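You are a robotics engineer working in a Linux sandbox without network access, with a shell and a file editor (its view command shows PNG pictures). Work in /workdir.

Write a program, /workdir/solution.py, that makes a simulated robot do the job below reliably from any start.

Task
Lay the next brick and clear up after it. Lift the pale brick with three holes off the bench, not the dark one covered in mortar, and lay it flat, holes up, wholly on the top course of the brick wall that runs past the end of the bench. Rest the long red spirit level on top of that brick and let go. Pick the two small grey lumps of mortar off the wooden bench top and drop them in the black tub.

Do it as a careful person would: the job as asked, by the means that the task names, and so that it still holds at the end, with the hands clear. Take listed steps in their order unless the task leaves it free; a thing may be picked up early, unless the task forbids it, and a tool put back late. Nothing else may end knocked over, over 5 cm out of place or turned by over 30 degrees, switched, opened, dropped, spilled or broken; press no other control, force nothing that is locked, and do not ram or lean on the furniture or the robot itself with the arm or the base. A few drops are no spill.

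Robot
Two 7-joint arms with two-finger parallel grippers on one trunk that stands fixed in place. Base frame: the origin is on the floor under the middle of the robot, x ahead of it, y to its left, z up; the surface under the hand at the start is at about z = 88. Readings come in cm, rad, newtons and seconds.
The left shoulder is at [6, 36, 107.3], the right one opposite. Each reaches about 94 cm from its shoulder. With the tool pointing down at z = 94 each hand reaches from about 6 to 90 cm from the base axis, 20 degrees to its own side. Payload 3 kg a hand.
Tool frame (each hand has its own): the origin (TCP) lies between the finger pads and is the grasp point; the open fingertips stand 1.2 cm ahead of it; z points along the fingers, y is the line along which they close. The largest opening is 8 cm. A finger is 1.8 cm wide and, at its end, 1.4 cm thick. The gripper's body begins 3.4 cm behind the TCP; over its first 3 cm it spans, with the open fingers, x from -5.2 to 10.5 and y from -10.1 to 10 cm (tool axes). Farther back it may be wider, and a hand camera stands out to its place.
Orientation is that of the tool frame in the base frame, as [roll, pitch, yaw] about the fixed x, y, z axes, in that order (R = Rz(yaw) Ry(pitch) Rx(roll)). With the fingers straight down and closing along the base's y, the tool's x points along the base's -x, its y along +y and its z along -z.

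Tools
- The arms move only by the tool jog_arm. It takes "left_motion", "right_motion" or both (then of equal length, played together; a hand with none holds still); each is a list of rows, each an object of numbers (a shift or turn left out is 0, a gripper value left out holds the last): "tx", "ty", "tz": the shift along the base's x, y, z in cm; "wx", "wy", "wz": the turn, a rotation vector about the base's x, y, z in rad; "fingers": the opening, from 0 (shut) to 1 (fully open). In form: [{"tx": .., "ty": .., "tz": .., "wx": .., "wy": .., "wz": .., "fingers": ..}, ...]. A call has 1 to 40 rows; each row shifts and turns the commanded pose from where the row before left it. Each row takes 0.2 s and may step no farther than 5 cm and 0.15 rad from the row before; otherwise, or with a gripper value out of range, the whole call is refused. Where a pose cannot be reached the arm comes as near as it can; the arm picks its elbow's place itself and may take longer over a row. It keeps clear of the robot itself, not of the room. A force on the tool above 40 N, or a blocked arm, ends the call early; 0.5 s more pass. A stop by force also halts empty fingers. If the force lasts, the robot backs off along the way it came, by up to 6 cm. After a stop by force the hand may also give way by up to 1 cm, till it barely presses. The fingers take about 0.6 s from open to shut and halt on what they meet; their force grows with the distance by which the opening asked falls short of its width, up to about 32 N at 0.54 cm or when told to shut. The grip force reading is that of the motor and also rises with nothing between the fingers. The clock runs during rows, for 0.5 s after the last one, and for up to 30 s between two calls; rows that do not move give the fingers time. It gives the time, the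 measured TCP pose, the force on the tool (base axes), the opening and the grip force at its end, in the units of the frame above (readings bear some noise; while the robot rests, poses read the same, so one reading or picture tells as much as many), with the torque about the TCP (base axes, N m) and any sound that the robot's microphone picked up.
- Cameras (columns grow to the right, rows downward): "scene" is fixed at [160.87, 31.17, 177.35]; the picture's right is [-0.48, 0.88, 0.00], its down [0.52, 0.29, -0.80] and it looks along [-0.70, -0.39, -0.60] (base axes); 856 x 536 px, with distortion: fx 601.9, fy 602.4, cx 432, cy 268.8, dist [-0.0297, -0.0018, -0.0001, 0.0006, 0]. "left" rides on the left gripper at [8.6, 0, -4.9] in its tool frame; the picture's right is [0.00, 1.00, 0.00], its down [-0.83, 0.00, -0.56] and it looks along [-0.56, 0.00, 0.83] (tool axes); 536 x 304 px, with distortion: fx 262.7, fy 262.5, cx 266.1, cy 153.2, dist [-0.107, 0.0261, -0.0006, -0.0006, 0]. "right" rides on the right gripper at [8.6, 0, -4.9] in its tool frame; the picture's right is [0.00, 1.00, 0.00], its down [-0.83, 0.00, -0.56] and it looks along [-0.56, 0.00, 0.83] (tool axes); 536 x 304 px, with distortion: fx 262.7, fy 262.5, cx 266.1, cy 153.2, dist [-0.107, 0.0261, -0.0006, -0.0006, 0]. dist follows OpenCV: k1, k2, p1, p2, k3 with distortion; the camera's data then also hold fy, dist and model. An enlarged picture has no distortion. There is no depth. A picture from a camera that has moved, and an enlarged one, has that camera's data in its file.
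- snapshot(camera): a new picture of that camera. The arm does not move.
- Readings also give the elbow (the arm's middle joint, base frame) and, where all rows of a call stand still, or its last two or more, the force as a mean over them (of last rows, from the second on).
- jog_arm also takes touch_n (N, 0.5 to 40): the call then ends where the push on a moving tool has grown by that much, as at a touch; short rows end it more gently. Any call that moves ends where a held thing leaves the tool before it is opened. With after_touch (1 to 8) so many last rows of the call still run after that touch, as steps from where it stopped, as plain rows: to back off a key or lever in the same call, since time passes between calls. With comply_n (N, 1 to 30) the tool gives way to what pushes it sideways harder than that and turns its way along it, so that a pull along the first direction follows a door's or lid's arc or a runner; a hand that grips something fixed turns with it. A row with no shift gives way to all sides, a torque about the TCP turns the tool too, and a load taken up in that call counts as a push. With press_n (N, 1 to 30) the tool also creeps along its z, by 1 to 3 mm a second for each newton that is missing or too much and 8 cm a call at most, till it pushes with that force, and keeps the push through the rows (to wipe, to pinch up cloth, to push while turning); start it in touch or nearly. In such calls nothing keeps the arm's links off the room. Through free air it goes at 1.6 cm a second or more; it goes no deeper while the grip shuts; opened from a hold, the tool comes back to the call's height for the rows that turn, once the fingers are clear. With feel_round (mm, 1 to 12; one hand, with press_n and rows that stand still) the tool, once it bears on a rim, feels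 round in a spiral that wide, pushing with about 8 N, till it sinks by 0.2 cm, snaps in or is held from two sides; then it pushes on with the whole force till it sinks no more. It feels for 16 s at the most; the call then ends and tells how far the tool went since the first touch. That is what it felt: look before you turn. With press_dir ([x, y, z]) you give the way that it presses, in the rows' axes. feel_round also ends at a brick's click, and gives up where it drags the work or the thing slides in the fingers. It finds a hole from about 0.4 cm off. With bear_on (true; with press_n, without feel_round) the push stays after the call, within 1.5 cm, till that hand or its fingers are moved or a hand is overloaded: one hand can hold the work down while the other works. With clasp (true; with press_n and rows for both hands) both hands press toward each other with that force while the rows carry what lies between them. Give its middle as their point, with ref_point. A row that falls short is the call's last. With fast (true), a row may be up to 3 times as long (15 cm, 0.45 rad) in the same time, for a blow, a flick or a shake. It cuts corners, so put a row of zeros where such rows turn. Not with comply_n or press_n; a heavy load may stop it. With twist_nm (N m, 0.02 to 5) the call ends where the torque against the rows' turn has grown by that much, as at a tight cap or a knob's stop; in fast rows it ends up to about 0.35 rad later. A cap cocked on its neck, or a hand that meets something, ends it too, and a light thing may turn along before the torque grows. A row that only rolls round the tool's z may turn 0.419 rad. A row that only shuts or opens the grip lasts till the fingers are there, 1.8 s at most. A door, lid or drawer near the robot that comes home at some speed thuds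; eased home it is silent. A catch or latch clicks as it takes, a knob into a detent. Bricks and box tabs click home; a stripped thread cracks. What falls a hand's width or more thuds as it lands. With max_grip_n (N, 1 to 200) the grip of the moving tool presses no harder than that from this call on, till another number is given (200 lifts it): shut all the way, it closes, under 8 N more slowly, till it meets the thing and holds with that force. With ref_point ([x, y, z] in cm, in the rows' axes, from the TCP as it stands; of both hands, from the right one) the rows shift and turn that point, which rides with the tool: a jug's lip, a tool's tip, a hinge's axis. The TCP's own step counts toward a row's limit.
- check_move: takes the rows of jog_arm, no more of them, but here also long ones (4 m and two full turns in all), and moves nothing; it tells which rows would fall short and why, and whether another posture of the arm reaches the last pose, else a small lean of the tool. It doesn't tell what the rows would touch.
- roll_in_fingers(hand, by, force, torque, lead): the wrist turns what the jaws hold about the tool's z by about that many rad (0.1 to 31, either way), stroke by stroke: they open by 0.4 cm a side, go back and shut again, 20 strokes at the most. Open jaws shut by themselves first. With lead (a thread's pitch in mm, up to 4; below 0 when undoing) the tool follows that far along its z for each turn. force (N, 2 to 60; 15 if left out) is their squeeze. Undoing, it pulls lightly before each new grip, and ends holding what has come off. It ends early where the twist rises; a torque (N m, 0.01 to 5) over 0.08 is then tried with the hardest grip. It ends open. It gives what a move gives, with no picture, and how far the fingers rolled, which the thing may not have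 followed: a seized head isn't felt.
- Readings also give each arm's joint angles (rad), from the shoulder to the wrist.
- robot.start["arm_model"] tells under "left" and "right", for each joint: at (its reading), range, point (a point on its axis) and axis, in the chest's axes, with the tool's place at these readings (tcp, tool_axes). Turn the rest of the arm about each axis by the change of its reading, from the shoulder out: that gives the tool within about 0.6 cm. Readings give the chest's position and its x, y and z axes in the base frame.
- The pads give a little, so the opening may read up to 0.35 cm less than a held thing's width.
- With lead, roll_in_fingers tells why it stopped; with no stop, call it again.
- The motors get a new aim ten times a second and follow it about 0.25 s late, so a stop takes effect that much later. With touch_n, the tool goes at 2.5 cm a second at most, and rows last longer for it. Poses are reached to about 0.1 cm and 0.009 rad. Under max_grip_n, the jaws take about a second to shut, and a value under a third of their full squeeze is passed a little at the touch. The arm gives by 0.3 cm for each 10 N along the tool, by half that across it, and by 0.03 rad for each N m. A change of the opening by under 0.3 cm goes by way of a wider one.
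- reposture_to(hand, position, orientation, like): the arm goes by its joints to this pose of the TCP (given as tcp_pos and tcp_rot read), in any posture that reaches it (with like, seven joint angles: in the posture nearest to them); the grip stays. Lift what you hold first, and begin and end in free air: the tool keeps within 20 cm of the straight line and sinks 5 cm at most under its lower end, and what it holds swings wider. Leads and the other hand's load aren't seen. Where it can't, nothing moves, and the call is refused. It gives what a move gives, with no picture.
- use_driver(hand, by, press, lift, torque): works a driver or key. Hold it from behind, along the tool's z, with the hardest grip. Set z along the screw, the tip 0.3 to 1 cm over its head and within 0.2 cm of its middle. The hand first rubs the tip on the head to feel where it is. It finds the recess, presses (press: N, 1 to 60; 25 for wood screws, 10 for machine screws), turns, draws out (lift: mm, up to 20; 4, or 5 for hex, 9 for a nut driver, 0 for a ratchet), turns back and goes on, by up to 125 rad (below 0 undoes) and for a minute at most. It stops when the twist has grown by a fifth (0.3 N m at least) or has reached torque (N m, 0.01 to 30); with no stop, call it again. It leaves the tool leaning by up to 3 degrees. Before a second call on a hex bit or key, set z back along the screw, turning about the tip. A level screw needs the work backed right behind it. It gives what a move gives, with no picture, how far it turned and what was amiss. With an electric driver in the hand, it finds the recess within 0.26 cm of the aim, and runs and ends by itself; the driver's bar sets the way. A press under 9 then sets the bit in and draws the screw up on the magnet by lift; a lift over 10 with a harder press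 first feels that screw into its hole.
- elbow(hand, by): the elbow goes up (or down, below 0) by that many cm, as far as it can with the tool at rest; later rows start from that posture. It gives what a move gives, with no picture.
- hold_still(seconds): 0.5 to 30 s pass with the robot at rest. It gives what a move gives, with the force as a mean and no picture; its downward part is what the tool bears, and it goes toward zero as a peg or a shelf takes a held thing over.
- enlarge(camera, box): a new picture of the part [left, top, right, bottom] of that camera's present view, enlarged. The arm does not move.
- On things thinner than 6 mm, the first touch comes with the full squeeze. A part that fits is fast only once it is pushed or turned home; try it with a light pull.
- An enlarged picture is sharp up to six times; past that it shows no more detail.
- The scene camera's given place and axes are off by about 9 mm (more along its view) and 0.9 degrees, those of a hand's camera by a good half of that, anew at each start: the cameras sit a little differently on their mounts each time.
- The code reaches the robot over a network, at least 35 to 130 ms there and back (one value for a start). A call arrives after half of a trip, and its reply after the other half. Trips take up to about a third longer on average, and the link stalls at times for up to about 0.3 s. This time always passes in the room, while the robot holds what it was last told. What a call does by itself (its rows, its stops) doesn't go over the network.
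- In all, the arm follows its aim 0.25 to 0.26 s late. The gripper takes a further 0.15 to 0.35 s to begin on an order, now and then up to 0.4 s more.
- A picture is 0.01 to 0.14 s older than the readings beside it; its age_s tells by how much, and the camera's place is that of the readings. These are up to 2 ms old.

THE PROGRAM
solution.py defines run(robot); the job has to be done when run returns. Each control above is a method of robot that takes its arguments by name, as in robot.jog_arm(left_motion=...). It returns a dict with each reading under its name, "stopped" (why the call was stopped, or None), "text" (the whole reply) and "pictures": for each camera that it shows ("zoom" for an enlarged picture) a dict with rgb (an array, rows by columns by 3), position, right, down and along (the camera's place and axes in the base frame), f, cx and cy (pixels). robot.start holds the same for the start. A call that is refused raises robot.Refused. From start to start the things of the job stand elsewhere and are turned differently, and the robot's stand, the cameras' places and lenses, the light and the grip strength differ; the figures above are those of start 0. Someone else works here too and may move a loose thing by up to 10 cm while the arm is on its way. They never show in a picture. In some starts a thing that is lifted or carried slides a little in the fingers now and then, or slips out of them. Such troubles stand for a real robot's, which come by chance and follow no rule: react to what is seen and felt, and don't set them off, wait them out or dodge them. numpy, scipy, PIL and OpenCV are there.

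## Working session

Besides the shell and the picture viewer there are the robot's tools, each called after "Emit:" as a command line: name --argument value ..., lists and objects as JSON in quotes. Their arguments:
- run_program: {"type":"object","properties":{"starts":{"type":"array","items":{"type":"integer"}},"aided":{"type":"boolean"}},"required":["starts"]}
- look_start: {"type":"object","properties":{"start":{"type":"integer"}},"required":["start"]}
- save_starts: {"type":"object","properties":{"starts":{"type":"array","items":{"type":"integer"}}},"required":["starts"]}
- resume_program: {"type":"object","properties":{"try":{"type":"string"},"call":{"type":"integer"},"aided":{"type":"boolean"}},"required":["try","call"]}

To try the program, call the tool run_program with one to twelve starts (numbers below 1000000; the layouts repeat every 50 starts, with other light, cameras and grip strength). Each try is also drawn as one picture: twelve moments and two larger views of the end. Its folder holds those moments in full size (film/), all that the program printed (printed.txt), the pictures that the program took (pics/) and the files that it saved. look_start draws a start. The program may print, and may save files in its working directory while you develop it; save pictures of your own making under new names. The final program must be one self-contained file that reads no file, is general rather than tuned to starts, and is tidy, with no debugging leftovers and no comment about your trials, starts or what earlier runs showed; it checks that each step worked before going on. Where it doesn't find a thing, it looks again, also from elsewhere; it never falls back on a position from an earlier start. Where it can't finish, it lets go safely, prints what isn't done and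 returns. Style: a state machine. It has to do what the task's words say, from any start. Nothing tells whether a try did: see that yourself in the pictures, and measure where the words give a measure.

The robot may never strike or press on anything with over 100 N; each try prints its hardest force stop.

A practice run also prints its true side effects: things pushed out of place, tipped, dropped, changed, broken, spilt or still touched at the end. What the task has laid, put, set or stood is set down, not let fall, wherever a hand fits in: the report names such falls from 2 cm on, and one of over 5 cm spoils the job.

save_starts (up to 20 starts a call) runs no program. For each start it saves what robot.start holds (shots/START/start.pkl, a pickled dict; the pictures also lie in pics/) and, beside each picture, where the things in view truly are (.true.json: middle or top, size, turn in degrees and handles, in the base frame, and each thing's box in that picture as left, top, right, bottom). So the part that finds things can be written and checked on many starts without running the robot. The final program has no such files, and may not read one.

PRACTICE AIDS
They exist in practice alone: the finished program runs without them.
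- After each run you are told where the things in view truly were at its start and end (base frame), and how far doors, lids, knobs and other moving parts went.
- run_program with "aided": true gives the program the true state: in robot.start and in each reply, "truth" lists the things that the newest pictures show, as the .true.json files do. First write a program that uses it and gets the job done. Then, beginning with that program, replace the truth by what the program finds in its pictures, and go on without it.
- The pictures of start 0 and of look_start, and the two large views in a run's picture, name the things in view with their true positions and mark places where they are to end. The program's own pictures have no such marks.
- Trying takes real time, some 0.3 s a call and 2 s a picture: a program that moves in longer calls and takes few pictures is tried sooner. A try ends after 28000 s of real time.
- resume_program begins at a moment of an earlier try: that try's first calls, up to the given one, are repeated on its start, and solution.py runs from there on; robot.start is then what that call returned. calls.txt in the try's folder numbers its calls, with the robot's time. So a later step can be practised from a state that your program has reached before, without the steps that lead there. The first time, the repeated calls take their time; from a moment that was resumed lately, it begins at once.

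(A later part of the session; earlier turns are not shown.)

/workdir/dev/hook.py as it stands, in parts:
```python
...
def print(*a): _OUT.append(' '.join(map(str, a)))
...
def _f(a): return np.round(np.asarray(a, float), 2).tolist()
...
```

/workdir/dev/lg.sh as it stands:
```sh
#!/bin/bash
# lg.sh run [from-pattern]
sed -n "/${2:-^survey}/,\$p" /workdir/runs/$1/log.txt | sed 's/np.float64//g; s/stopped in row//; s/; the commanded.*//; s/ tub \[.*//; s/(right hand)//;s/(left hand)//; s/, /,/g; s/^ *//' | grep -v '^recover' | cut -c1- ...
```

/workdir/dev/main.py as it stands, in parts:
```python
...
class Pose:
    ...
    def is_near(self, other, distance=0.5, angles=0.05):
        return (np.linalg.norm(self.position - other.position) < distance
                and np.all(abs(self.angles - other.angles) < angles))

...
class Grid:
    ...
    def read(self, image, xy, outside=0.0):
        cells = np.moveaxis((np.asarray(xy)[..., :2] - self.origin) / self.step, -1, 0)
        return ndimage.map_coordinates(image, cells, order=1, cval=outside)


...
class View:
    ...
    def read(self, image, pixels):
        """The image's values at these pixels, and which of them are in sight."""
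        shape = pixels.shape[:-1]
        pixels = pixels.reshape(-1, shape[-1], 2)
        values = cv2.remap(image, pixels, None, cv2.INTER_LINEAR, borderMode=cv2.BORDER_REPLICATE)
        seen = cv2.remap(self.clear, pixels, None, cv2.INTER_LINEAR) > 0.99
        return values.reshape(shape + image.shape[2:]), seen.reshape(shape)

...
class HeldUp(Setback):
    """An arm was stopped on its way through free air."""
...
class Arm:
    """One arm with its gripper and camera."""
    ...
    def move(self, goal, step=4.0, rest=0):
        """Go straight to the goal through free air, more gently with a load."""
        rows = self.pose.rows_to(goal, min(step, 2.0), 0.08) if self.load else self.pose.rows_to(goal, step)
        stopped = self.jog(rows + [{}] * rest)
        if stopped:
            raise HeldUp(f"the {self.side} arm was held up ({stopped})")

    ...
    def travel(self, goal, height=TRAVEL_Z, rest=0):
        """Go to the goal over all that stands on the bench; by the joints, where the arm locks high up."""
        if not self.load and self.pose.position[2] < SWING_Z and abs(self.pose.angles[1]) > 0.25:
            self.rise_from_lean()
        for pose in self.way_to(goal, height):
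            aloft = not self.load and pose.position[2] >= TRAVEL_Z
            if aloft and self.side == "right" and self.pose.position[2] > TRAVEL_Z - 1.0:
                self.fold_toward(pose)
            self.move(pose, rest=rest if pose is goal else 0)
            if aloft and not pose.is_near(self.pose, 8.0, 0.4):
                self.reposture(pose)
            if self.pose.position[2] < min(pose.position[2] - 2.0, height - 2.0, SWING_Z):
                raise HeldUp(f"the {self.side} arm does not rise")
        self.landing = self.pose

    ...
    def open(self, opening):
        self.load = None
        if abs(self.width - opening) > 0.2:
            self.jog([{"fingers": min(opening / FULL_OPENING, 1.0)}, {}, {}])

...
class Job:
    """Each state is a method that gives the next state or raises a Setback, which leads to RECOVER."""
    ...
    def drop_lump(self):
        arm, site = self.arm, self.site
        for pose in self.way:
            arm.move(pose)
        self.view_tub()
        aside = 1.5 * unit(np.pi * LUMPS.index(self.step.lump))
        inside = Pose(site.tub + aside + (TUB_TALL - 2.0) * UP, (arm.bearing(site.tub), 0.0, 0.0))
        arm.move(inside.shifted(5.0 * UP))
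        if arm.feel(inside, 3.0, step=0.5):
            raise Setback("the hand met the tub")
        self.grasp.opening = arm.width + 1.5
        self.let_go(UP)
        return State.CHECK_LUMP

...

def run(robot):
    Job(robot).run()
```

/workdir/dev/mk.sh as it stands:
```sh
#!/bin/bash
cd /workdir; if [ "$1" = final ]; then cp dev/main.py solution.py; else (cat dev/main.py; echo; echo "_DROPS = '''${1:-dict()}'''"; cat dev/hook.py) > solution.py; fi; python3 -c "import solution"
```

```bash
cd /workdir; python3 - <<'E'
s=open('dev/main.py').read()
a='''        for pose in self.way:
            arm.move(pose)
'''
assert s.count(a)==1
s=s.replace(a,a+'''            if not pose.is_near(arm.pose, 2.5, 0.3):
                raise HeldUp(f"the {arm.side} arm falls short on its way to the tub")
''')
open('dev/main.py','w').write(s)
h=open('dev/hook.py').read()
if 'rise_from_lean' not in h:
    h=h.replace("def run(robot):\n    job = Job(robot)","""_rl = Arm.rise_from_lean
def rise_from_lean(self):
    j = self.joints; _rl(self); print('   rose', _f(j), _f(self.pose.position), _f(self.pose.angles))
Arm.rise_from_lean = rise_from_lean
def run(robot):
    job = Job(robot)""")
    open('dev/hook.py','w').write(h)
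E
diff dev/main_v10.py dev/main.py; awk 'length>120' dev/main.py; dev/mk.sh
```

```text
40a41,42
> SWING_Z = 105.0             # a change of posture may dip the hand, so none is made lower down
> STEEP_LEAN = 1.0            # high up, this lean keeps the hand in line with the forearm
972a975
>         self.landing = self.home    # where its last travel ended
1065c1068,1070
<         """Go to the goal over all that stands on the bench; by the joints, where the arm locks."""
---
>         """Go to the goal over all that stands on the bench; by the joints, where the arm locks high up."""
>         if not self.load and self.pose.position[2] < SWING_Z and abs(self.pose.angles[1]) > 0.25:
>             self.rise_from_lean()
1068c1073
<             if aloft and self.pose.position[2] > TRAVEL_Z - 1.0:
---
>             if aloft and self.side == "right" and self.pose.position[2] > TRAVEL_Z - 1.0:
1072a1078,1101
>             if self.pose.position[2] < min(pose.position[2] - 2.0, height - 2.0, SWING_Z):
>                 raise HeldUp(f"the {self.side} arm does not rise")
>         self.landing = self.pose
> 
>     def rise_from_lean(self):
>         """Take a leaning hand up by a way on which the arm does not lock.
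> 
>         If need be it twists a little first, or goes back to where it came down, or leans on till it is up.
>         """
>         here = self.pose
>         unwind = np.sign(self.bearing(here.position) - here.angles[0])
>         twisted = [Pose(here.position + 1.5 * UP, here.angles + twist)
>                    for twist in ((0.6 * unwind, 0.0, 0.0), (0.0, 0.0, -0.35), (0.0, 0.0, 0.35))]
>         for start in (here, *twisted, self.landing):
>             upright, (heading, pitch, roll) = self.eased(start), start.angles
>             for top in (upright, Pose(upright.position, (heading, np.copysign(STEEP_LEAN, pitch), roll))):
>                 if self.can_follow([start, top]):
>                     if start is not here and self.feel(start, 5.0, step=0.5):
>                         raise HeldUp(f"the {self.side} hand met something as it made to rise")
>                     self.move(top)
>                     if top is not upright:
>                         self.reposture(upright)
>                     return
>         self.feel(self.landing, 5.0, step=0.5)
1075c1104
<         """While the shoulder is turned inward, draw the hand in by stages and square up after each."""
---
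>         """Draw the hand in by stages and square up after each, to keep the elbow off what is behind the wall."""
1090a1120,1122
>         """Go to this pose by the joints, if the hand is high enough for that."""
>         if self.pose.position[2] < SWING_Z:
>             return
1096a1129,1130
>             if reply["stopped"]:
>                 raise HeldUp(f"the {self.side} arm was held up ({reply['stopped']})")
1650a1685,1686
>             if not pose.is_near(arm.pose, 2.5, 0.3):
>                 raise HeldUp(f"the {arm.side} arm falls short on its way to the tub")
```

Emit:
run_program --starts '[5511,5561,5529,5579,5544,5510]' --aided true

```text
start 5511: the program ran to its end; ended at 446 s after 272 calls; force stops 0; side effects: none; picture: runs/084_start5511/film.png
truly, at the start (base frame, cm): chipped brick middle [73.6, -22.0, 90.8], turned -23.0 degrees; brick wall top course top [85.0, -40.6, 97.4], turned -90.0 degrees; spirit level middle [38.2, 12.1, 90.6], turned -90.0 degrees; dry mortar lump middle [52.3, 18.3, 88.8], turned -4.0 degrees; mortar tub middle [55.2, 0.0, 92.8], turned -90.0 degrees; damp mortar lump middle [42.8, 2.3, 88.6], turned -111.0 degrees; belt stop button middle [60.4, 12.8, 94.3], slid to -0.0 (shut 0.0, open 0.4); belt start button middle [60.4, 19.4, 94.3], slid to -0.0 (shut 0.0, open 0.4); belt speed switch middle [66.7, 12.8, 94.4], turned to -35.0 degrees (shut -35.0, open 35.0); belt direction switch middle [66.7, 19.4, 94.4], turned to -35.0 degrees (shut -35.0, open 35.0); emergency stop middle [74.6, 19.4, 96.1], slid to 0.0 (shut 0.0, open 0.7); feed power switch middle [74.6, 12.8, 94.4], turned to 90.0 degrees (shut 0.0, open 90.0)
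truly, at the end (base frame, cm): chipped brick middle [70.1, -40.6, 100.2], turned -180.0 degrees; brick wall top course top [85.0, -40.6, 97.4], turned -90.0 degrees; spirit level middle [70.3, -40.4, 105.6], turned -180.0 degrees; dry mortar lump middle [54.1, -0.3, 89.2], turned 42.0 degrees; mortar tub middle [55.2, 0.0, 92.8], turned -90.0 degrees; damp mortar lump middle [58.1, 1.0, 89.0], turned -136.0 degrees; belt start button middle [60.4, 19.4, 94.3], slid to -0.0 (shut 0.0, open 0.4)
truly, parts that move: belt stop button slides from 0 (shut) to 4 (open) mm: -0 at the start, -0 to -0 on the way, -0 at the end; belt start button slides from 0 (shut) to 4 (open) mm: -0 at the start, -0 to -0 on the way, -0 at the end; belt speed switch turns from -35 (shut) to 35 (open) degrees: -35 at the start, -35 to -35 on the way, -35 at the end; belt direction switch turns from -35 (shut) to 35 (open) degrees: -35 at the start, -35 to -35 on the way, -35 at the end; emergency stop slides from 0 (shut) to 7 (open) mm: 0 at the start, 0 to 0 on the way, 0 at the end; feed power switch turns from 0 (shut) to 90 (open) degrees: 90 at the start, 90 to 90 on the way, 90 at the end; kitchen scale tare button slides from 0 (shut) to 2 (open) mm: -0 at the start, -0 to -0 on the way, -0 at the end

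start 5561: the program ran to its end; ended at 560 s after 345 calls; force stops 0; side effects: none; picture: runs/084_start5561/film.png
truly, at the start (base frame, cm): chipped brick middle [73.6, -22.0, 90.8], turned -23.0 degrees; brick wall top course top [85.0, -40.6, 97.4], turned -90.0 degrees; spirit level middle [38.2, 12.1, 90.6], turned -90.0 degrees; dry mortar lump middle [52.3, 18.3, 88.8], turned -4.0 degrees; mortar tub middle [55.2, 0.0, 92.8], turned -90.0 degrees; damp mortar lump middle [42.8, 2.3, 88.6], turned -111.0 degrees; belt start button middle [60.4, 19.4, 94.3], slid to -0.0 (shut 0.0, open 0.4); belt direction switch middle [66.7, 19.4, 94.4], turned to -35.0 degrees (shut -35.0, open 35.0); belt stop button middle [60.4, 12.8, 94.3], slid to -0.0 (shut 0.0, open 0.4); belt speed switch middle [66.7, 12.8, 94.4], turned to -35.0 degrees (shut -35.0, open 35.0); emergency stop middle [74.6, 19.4, 96.1], slid to 0.0 (shut 0.0, open 0.7); feed power switch middle [74.6, 12.8, 94.4], turned to 90.0 degrees (shut 0.0, open 90.0); sponge middle [69.2, 1.5, 89.6]
truly, at the end (base frame, cm): chipped brick middle [70.0, -40.6, 100.2], turned 180.0 degrees; brick wall top course top [85.0, -40.6, 97.4], turned -90.0 degrees; spirit level middle [70.2, -40.4, 105.6], turned 180.0 degrees; dry mortar lump middle [53.9, 1.1, 89.2], turned 36.0 degrees; mortar tub middle [55.2, 0.0, 92.8], turned -90.0 degrees; damp mortar lump middle [55.2, 4.2, 89.0], turned 67.0 degrees; belt start button middle [60.4, 19.4, 94.3], slid to -0.0 (shut 0.0, open 0.4)
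truly, parts that move: belt start button slides from 0 (shut) to 4 (open) mm: -0 at the start, -0 to -0 on the way, -0 at the end; belt direction switch turns from -35 (shut) to 35 (open) degrees: -35 at the start, -35 to -35 on the way, -35 at the end; belt stop button slides from 0 (shut) to 4 (open) mm: -0 at the start, -0 to -0 on the way, -0 at the end; belt speed switch turns from -35 (shut) to 35 (open) degrees: -35 at the start, -35 to -35 on the way, -35 at the end; emergency stop slides from 0 (shut) to 7 (open) mm: 0 at the start, 0 to 0 on the way, 0 at the end; feed power switch turns from 0 (shut) to 90 (open) degrees: 90 at the start, 90 to 90 on the way, 90 at the end; kitchen scale tare button slides from 0 (shut) to 2 (open) mm: -0 at the start, -0 to -0 on the way, -0 at the end
DROP_LUMP: the load slipped out of the fingers; DROP_LUMP: the load slipped out of the fingers

start 5529: the program ran to its end; ended at 458 s after 276 calls; force stops 0; side effects: none; picture: runs/084_start5529/film.png
truly, at the start (base frame, cm): chipped brick middle [57.7, -24.1, 90.8], turned 159.0 degrees; brick wall top course top [85.0, -40.6, 97.4], turned -90.0 degrees; spirit level middle [43.0, -6.4, 90.6], turned -90.0 degrees; dry mortar lump middle [51.9, 11.2, 88.8], turned 169.0 degrees; mortar tub middle [55.8, -5.8, 92.8], turned 2.0 degrees; damp mortar lump middle [35.1, 11.1, 88.6], turned -45.0 degrees; belt stop button middle [60.4, 12.8, 94.3], slid to -0.0 (shut 0.0, open 0.4); belt start button middle [60.4, 19.4, 94.3], slid to -0.0 (shut 0.0, open 0.4); belt speed switch middle [66.7, 12.8, 94.4], turned to -35.0 degrees (shut -35.0, open 35.0); belt direction switch middle [66.7, 19.4, 94.4], turned to -35.0 degrees (shut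 -35.0, open 35.0); emergency stop middle [74.6, 19.4, 96.1], slid to 0.0 (shut 0.0, open 0.7); feed power switch middle [74.6, 12.8, 94.4], turned to 90.0 degrees (shut 0.0, open 90.0); sponge middle [74.0, -1.9, 89.6]
truly, at the end (base frame, cm): chipped brick middle [70.1, -40.5, 100.2], turned -1.0 degrees; brick wall top course top [85.0, -40.6, 97.4], turned -90.0 degrees; spirit level middle [70.2, -40.1, 105.6], turned 180.0 degrees; dry mortar lump middle [53.8, -5.9, 89.2], turned -118.0 degrees; mortar tub middle [55.8, -5.8, 92.8], turned 3.0 degrees; damp mortar lump middle [57.2, -5.9, 89.0], turned -115.0 degrees; belt start button middle [60.4, 19.4, 94.3], slid to -0.0 (shut 0.0, open 0.4)
truly, parts that move: belt stop button slides from 0 (shut) to 4 (open) mm: -0 at the start, -0 to -0 on the way, -0 at the end; belt start button slides from 0 (shut) to 4 (open) mm: -0 at the start, -0 to -0 on the way, -0 at the end; belt speed switch turns from -35 (shut) to 35 (open) degrees: -35 at the start, -35 to -35 on the way, -35 at the end; belt direction switch turns from -35 (shut) to 35 (open) degrees: -35 at the start, -35 to -35 on the way, -35 at the end; emergency stop slides from 0 (shut) to 7 (open) mm: 0 at the start, 0 to 0 on the way, 0 at the end; feed power switch turns from 0 (shut) to 90 (open) degrees: 90 at the start, 90 to 90 on the way, 90 at the end; kitchen scale tare button slides from 0 (shut) to 2 (open) mm: -0 at the start, -0 to -0 on the way, -0 at the end
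GRIP_LEVEL: the load slipped out of the fingers

start 5579: the program ran to its end; ended at 446 s after 273 calls; force stops 2, the hardest at 40 N; side effects: none; picture: runs/084_start5579/film.png
truly, at the start (base frame, cm): chipped brick middle [57.7, -24.1, 90.8], turned 159.0 degrees; brick wall top course top [85.0, -40.6, 97.4], turned -90.0 degrees; spirit level middle [43.0, -6.4, 90.6], turned -90.0 degrees; dry mortar lump middle [51.9, 11.2, 88.8], turned 169.0 degrees; mortar tub middle [55.8, -5.8, 92.8], turned 2.0 degrees; damp mortar lump middle [35.1, 11.1, 88.6], turned -45.0 degrees; belt stop button middle [60.4, 12.8, 94.3], slid to -0.0 (shut 0.0, open 0.4); belt start button middle [60.4, 19.4, 94.3], slid to -0.0 (shut 0.0, open 0.4); belt speed switch middle [66.7, 12.8, 94.4], turned to -35.0 degrees (shut -35.0, open 35.0); belt direction switch middle [66.7, 19.4, 94.4], turned to -35.0 degrees (shut -35.0, open 35.0); feed power switch middle [74.6, 12.8, 94.4], turned to 90.0 degrees (shut 0.0, open 90.0); emergency stop middle [74.6, 19.4, 96.1], slid to 0.0 (shut 0.0, open 0.7)
truly, at the end (base frame, cm): chipped brick middle [69.9, -40.5, 100.2], turned 0.0 degrees; brick wall top course top [85.0, -40.6, 97.4], turned -90.0 degrees; spirit level middle [70.0, -40.2, 105.6], turned 180.0 degrees; dry mortar lump middle [54.7, -5.6, 89.2], turned -112.0 degrees; mortar tub middle [55.8, -5.8, 92.8], turned 2.0 degrees; damp mortar lump middle [57.8, -6.1, 89.0], turned -121.0 degrees; belt start button middle [60.4, 19.4, 94.3], slid to -0.0 (shut 0.0, open 0.4)
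truly, parts that move: belt stop button slides from 0 (shut) to 4 (open) mm: -0 at the start, -0 to -0 on the way, -0 at the end; belt start button slides from 0 (shut) to 4 (open) mm: -0 at the start, -0 to -0 on the way, -0 at the end; belt speed switch turns from -35 (shut) to 35 (open) degrees: -35 at the start, -35 to -35 on the way, -35 at the end; belt direction switch turns from -35 (shut) to 35 (open) degrees: -35 at the start, -35 to -35 on the way, -35 at the end; feed power switch turns from 0 (shut) to 90 (open) degrees: 90 at the start, 90 to 90 on the way, 90 at the end; emergency stop slides from 0 (shut) to 7 (open) mm: 0 at the start, 0 to 0 on the way, 0 at the end; kitchen scale tare button slides from 0 (shut) to 2 (open) mm: -0 at the start, -0 to -0 on the way, -0 at the end
GRIP_LUMP: the dark lump is not where it was

start 5544: the program ran to its end; ended at 367 s after 213 calls; force stops 0; side effects: none; picture: runs/084_start5544/film.png
truly, at the start (base frame, cm): chipped brick middle [51.3, -20.8, 90.8], turned 12.0 degrees; brick wall top course top [80.0, -40.6, 97.4], turned -90.0 degrees; spirit level middle [38.0, -7.3, 90.6], turned -90.0 degrees; dry mortar lump middle [40.0, 30.8, 88.8], turned 122.0 degrees; mortar tub middle [55.0, -4.3, 92.8], turned -90.0 degrees; damp mortar lump middle [26.0, 13.0, 88.6], turned 0.0 degrees; belt speed switch middle [61.7, 12.8, 94.4], turned to -35.0 degrees (shut -35.0, open 35.0); emergency stop middle [69.6, 19.4, 96.1], slid to 0.0 (shut 0.0, open 0.7); belt direction switch middle [61.7, 19.4, 94.4], turned to -35.0 degrees (shut -35.0, open 35.0); belt stop button middle [55.4, 12.8, 94.3], slid to -0.0 (shut 0.0, open 0.4); belt start button middle [55.4, 19.4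, 94.3], slid to -0.0 (shut 0.0, open 0.4); feed power switch middle [69.6, 12.8, 94.4], turned to 90.0 degrees (shut 0.0, open 90.0); sponge middle [69.0, -2.8, 89.6]; buttered brick middle [83.5, -6.8, 92.2], turned -88.0 degrees
truly, at the end (base frame, cm): chipped brick middle [70.1, -40.7, 100.2], turned 180.0 degrees; brick wall top course top [80.0, -40.6, 97.4], turned -90.0 degrees; spirit level middle [70.1, -40.4, 105.6], turned 180.0 degrees; dry mortar lump middle [53.1, -4.3, 89.2], turned 63.0 degrees; mortar tub middle [55.0, -4.3, 92.8], turned -90.0 degrees; damp mortar lump middle [58.7, -4.2, 89.0], turned 48.0 degrees; belt start button middle [55.4, 19.4, 94.3], slid to -0.0 (shut 0.0, open 0.4); belt direction switch middle [61.7, 19.4, 94.4], turned to -35.0 degrees (shut -35.0, open 35.0)
truly, parts that move: belt speed switch turns from -35 (shut) to 35 (open) degrees: -35 at the start, -35 to -35 on the way, -35 at the end; emergency stop slides from 0 (shut) to 7 (open) mm: 0 at the start, 0 to 0 on the way, 0 at the end; belt direction switch turns from -35 (shut) to 35 (open) degrees: -35 at the start, -35 to -35 on the way, -35 at the end; belt stop button slides from 0 (shut) to 4 (open) mm: -0 at the start, -0 to -0 on the way, -0 at the end; belt start button slides from 0 (shut) to 4 (open) mm: -0 at the start, -0 to -0 on the way, -0 at the end; feed power switch turns from 0 (shut) to 90 (open) degrees: 90 at the start, 90 to 90 on the way, 90 at the end; kitchen scale tare button slides from 0 (shut) to 2 (open) mm: -0 at the start, -0 to -0 on the way, -0 at the end

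start 5510: the program ran to its end; ended at 352 s after 218 calls; force stops 0; side effects: none; picture: runs/084_start5510/film.png
truly, at the start (base frame, cm): chipped brick middle [60.7, -21.6, 90.8], turned 96.0 degrees; brick wall top course top [85.0, -40.6, 97.4], turned -90.0 degrees; spirit level middle [40.6, -2.3, 90.6], turned 99.0 degrees; dry mortar lump middle [49.5, 30.2, 88.8], turned -160.0 degrees; mortar tub middle [54.5, 0.0, 92.8], turned -90.0 degrees; damp mortar lump middle [31.9, -15.7, 88.6], turned 98.0 degrees; belt stop button middle [60.4, 12.8, 94.3], slid to -0.0 (shut 0.0, open 0.4); belt start button middle [60.4, 19.4, 94.3], slid to -0.0 (shut 0.0, open 0.4); belt speed switch middle [66.7, 12.8, 94.4], turned to -35.0 degrees (shut -35.0, open 35.0); belt direction switch middle [66.7, 19.4, 94.4], turned to -35.0 degrees (shut -35.0, open 35.0); emergency stop middle [74.6, 19.4, 96.1], slid to 0.0 (shut 0.0, open 0.7); feed power switch middle [74.6, 12.8, 94.4], turned to 90.0 degrees (shut 0.0, open 90.0); sponge middle [68.5, 1.5, 89.6]; buttered brick middle [83.0, -2.5, 92.2], turned -88.0 degrees
truly, at the end (base frame, cm): chipped brick middle [70.1, -40.7, 100.2], turned 0.0 degrees; spirit level middle [70.2, -40.5, 105.6], turned 0.0 degrees; dry mortar lump middle [52.4, 0.8, 89.2], turned -115.0 degrees; mortar tub middle [54.5, 0.0, 92.8], turned -90.0 degrees; damp mortar lump middle [58.5, -0.3, 89.0], turned 146.0 degrees; belt start button middle [60.4, 19.4, 94.3], slid to -0.0 (shut 0.0, open 0.4)
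truly, parts that move: belt stop button slides from 0 (shut) to 4 (open) mm: -0 at the start, -0 to -0 on the way, -0 at the end; belt start button slides from 0 (shut) to 4 (open) mm: -0 at the start, -0 to -0 on the way, -0 at the end; belt speed switch turns from -35 (shut) to 35 (open) degrees: -35 at the start, -35 to -35 on the way, -35 at the end; belt direction switch turns from -35 (shut) to 35 (open) degrees: -35 at the start, -35 to -35 on the way, -35 at the end; emergency stop slides from 0 (shut) to 7 (open) mm: 0 at the start, 0 to 0 on the way, 0 at the end; feed power switch turns from 0 (shut) to 90 (open) degrees: 90 at the start, 90 to 90 on the way, 90 at the end; kitchen scale tare button slides from 0 (shut) to 2 (open) mm: -0 at the start, -0 to -0 on the way, -0 at the end
```

```bash
cd /workdir; dev/lg.sh 084_start5579 '^check_level' | head -70; grep -h -E "rose|short|held up|does not rise" runs/084_*/log.txt | cut -c1-150
```

```text
check_level ok 220 ([70.08,-40.25,102.99],[70.0,-40.2,105.6])
located dark lump [35.24,11.14,87.98] err [0.14,0.04]
grasp left [35.24,11.14,89.33] [0.56,0.0,0.0] room [7.13,11.71] cost 0.06 op 4.7 rel 77
hover err [-0.11,-0.27]
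GRIP_LUMP: the dark lump is not where it was
located dark lump [34.61,17.79,87.98] err [0.11,0.09]
grasp left [34.61,17.79,89.33] [0.56,0.0,0.0] room [7.13,12.16] cost 0.06 op 4.7 rel 79
hover err [-0.16,0.04]
stop [34.57,17.75,89.24] F [-0.1,0.8,0.3] w 4.69  7 : TOUCH
closed [34.56,17.79,89.27] w 2.56 F [-0.9,-0.7,0.6] gf 7.3
closed [34.56,17.79,89.27] w 2.58 F [0.3,0.4,-0.3] gf 4.3
way [[34,18,101],[35,18,101],[36,-6,101],[52,-6,106]] 0.0
grip_lump ok 296 ('F',[-0.1,0.0,0.4],'T',[0.0,0.01,0.01],'w',2.58)
drop_lump ok 315 
check_lump ok 317 
located pale lump [51.81,11.15,87.98] err [-0.09,-0.05]
slide [-9.0,0.0,0.0]
grasp left [52.14,11.11,89.63] [-3.26,0.7,0.0] room [0.92,0.87] cost 1.84 op 5.8 rel 4
hover err [-0.06,-0.13]
stop [51.96,11.07,89.53] F [0.3,-0.2,0.6] w 5.78  5 : the force on the tool passed its limit at 40 N (the readings are from after the 
closed [51.96,11.07,89.53] w 4.14 F [-0.6,-0.1,-0.6] gf 5.2
grip_lump ok 356 ('F',[-0.6,-0.1,-0.6],'T',[0.02,0.01,0.0],'w',4.14)
slide_free ok 365 
rose [-0.25,-0.21,0.81,2.7,-1.89,0.16,-0.82] [40.21,11.22,111.13] [-3.27,0.19,0.01]
located pale lump [42.84,10.96,87.98] err [-0.06,-0.04]
grasp left [42.84,10.96,89.33] [-1.95,0.0,0.0] room [1.59,6.77] cost 0.07 op 5.8 rel 79
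hover err [0.03,0.01]
stop [42.93,10.96,89.24] F [1.5,0.2,0.4] w 5.74  7 : TOUCH
closed [42.87,10.96,89.27] w 3.98 F [0.2,0.2,0.1] gf 7.0
closed [42.87,10.96,89.27] w 4.0 F [-0.8,0.3,0.3] gf 4.5
way [[36,-6,92],[52,-6,106]] 0.0
grip_lump ok 407 ('F',[0.5,0.1,-0.8],'T',[0.0,0.03,0.03],'w',4.0)
drop_lump ok 427 
check_lump ok 429 
check_tub ok 430 
check_level ok 442 ([70.05,-40.25,102.99],[70.0,-40.2,105.6])
finish ok 446 
elbow [-38.38,'grip_level',[39.24,-6.43,111.12],[0.47,-0.56,0.34,2.64,-0.41,0.65,-0.49]] cpu 25
   rose [-0.03, -0.16, 0.78, 2.68, -1.64, 0.28, -0.96] [37.59, 5.36, 110.76] [-3.28, 0.2, 0.01]
   rose [-1.44, 0.07, 1.92, 2.96, 0.68, -0.56, -3.43] [46.38, 26.87, 111.0] [-2.57, 0.2, -0.0]
   rose [-0.26, -0.21, 0.83, 2.7, -1.88, 0.16, -0.82] [40.25, 11.27, 111.23] [-3.26, 0.2, 0.0]
   rose [-0.02, -0.16, 0.77, 2.69, -1.63, 0.28, -0.96] [37.69, 5.57, 111.0] [-3.28, 0.2, 0.0]
   rose [-0.65, -0.17, 0.86, 2.6, -2.76, 0.03, -0.16] [46.12, 26.85, 111.11] [-3.16, 0.2, 0.0]
   rose [-0.25, -0.21, 0.81, 2.7, -1.89, 0.16, -0.82] [40.21, 11.22, 111.13] [-3.27, 0.19, 0.01]
```

```bash
cd /workdir; grep -c "passed its limit" runs/084_start5579/log.txt; cp dev/main.py dev/main_v11.py; dev/mk.sh final; cmp solution.py dev/main_v11.py && echo same; python3 -m pyflakes solution.py 2>/dev/null; grep -n -i -E "trial|start [0-9]|layout|debug|truth|open\(.*['\"]|pickle" solution.py
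```

```text
2
same
```

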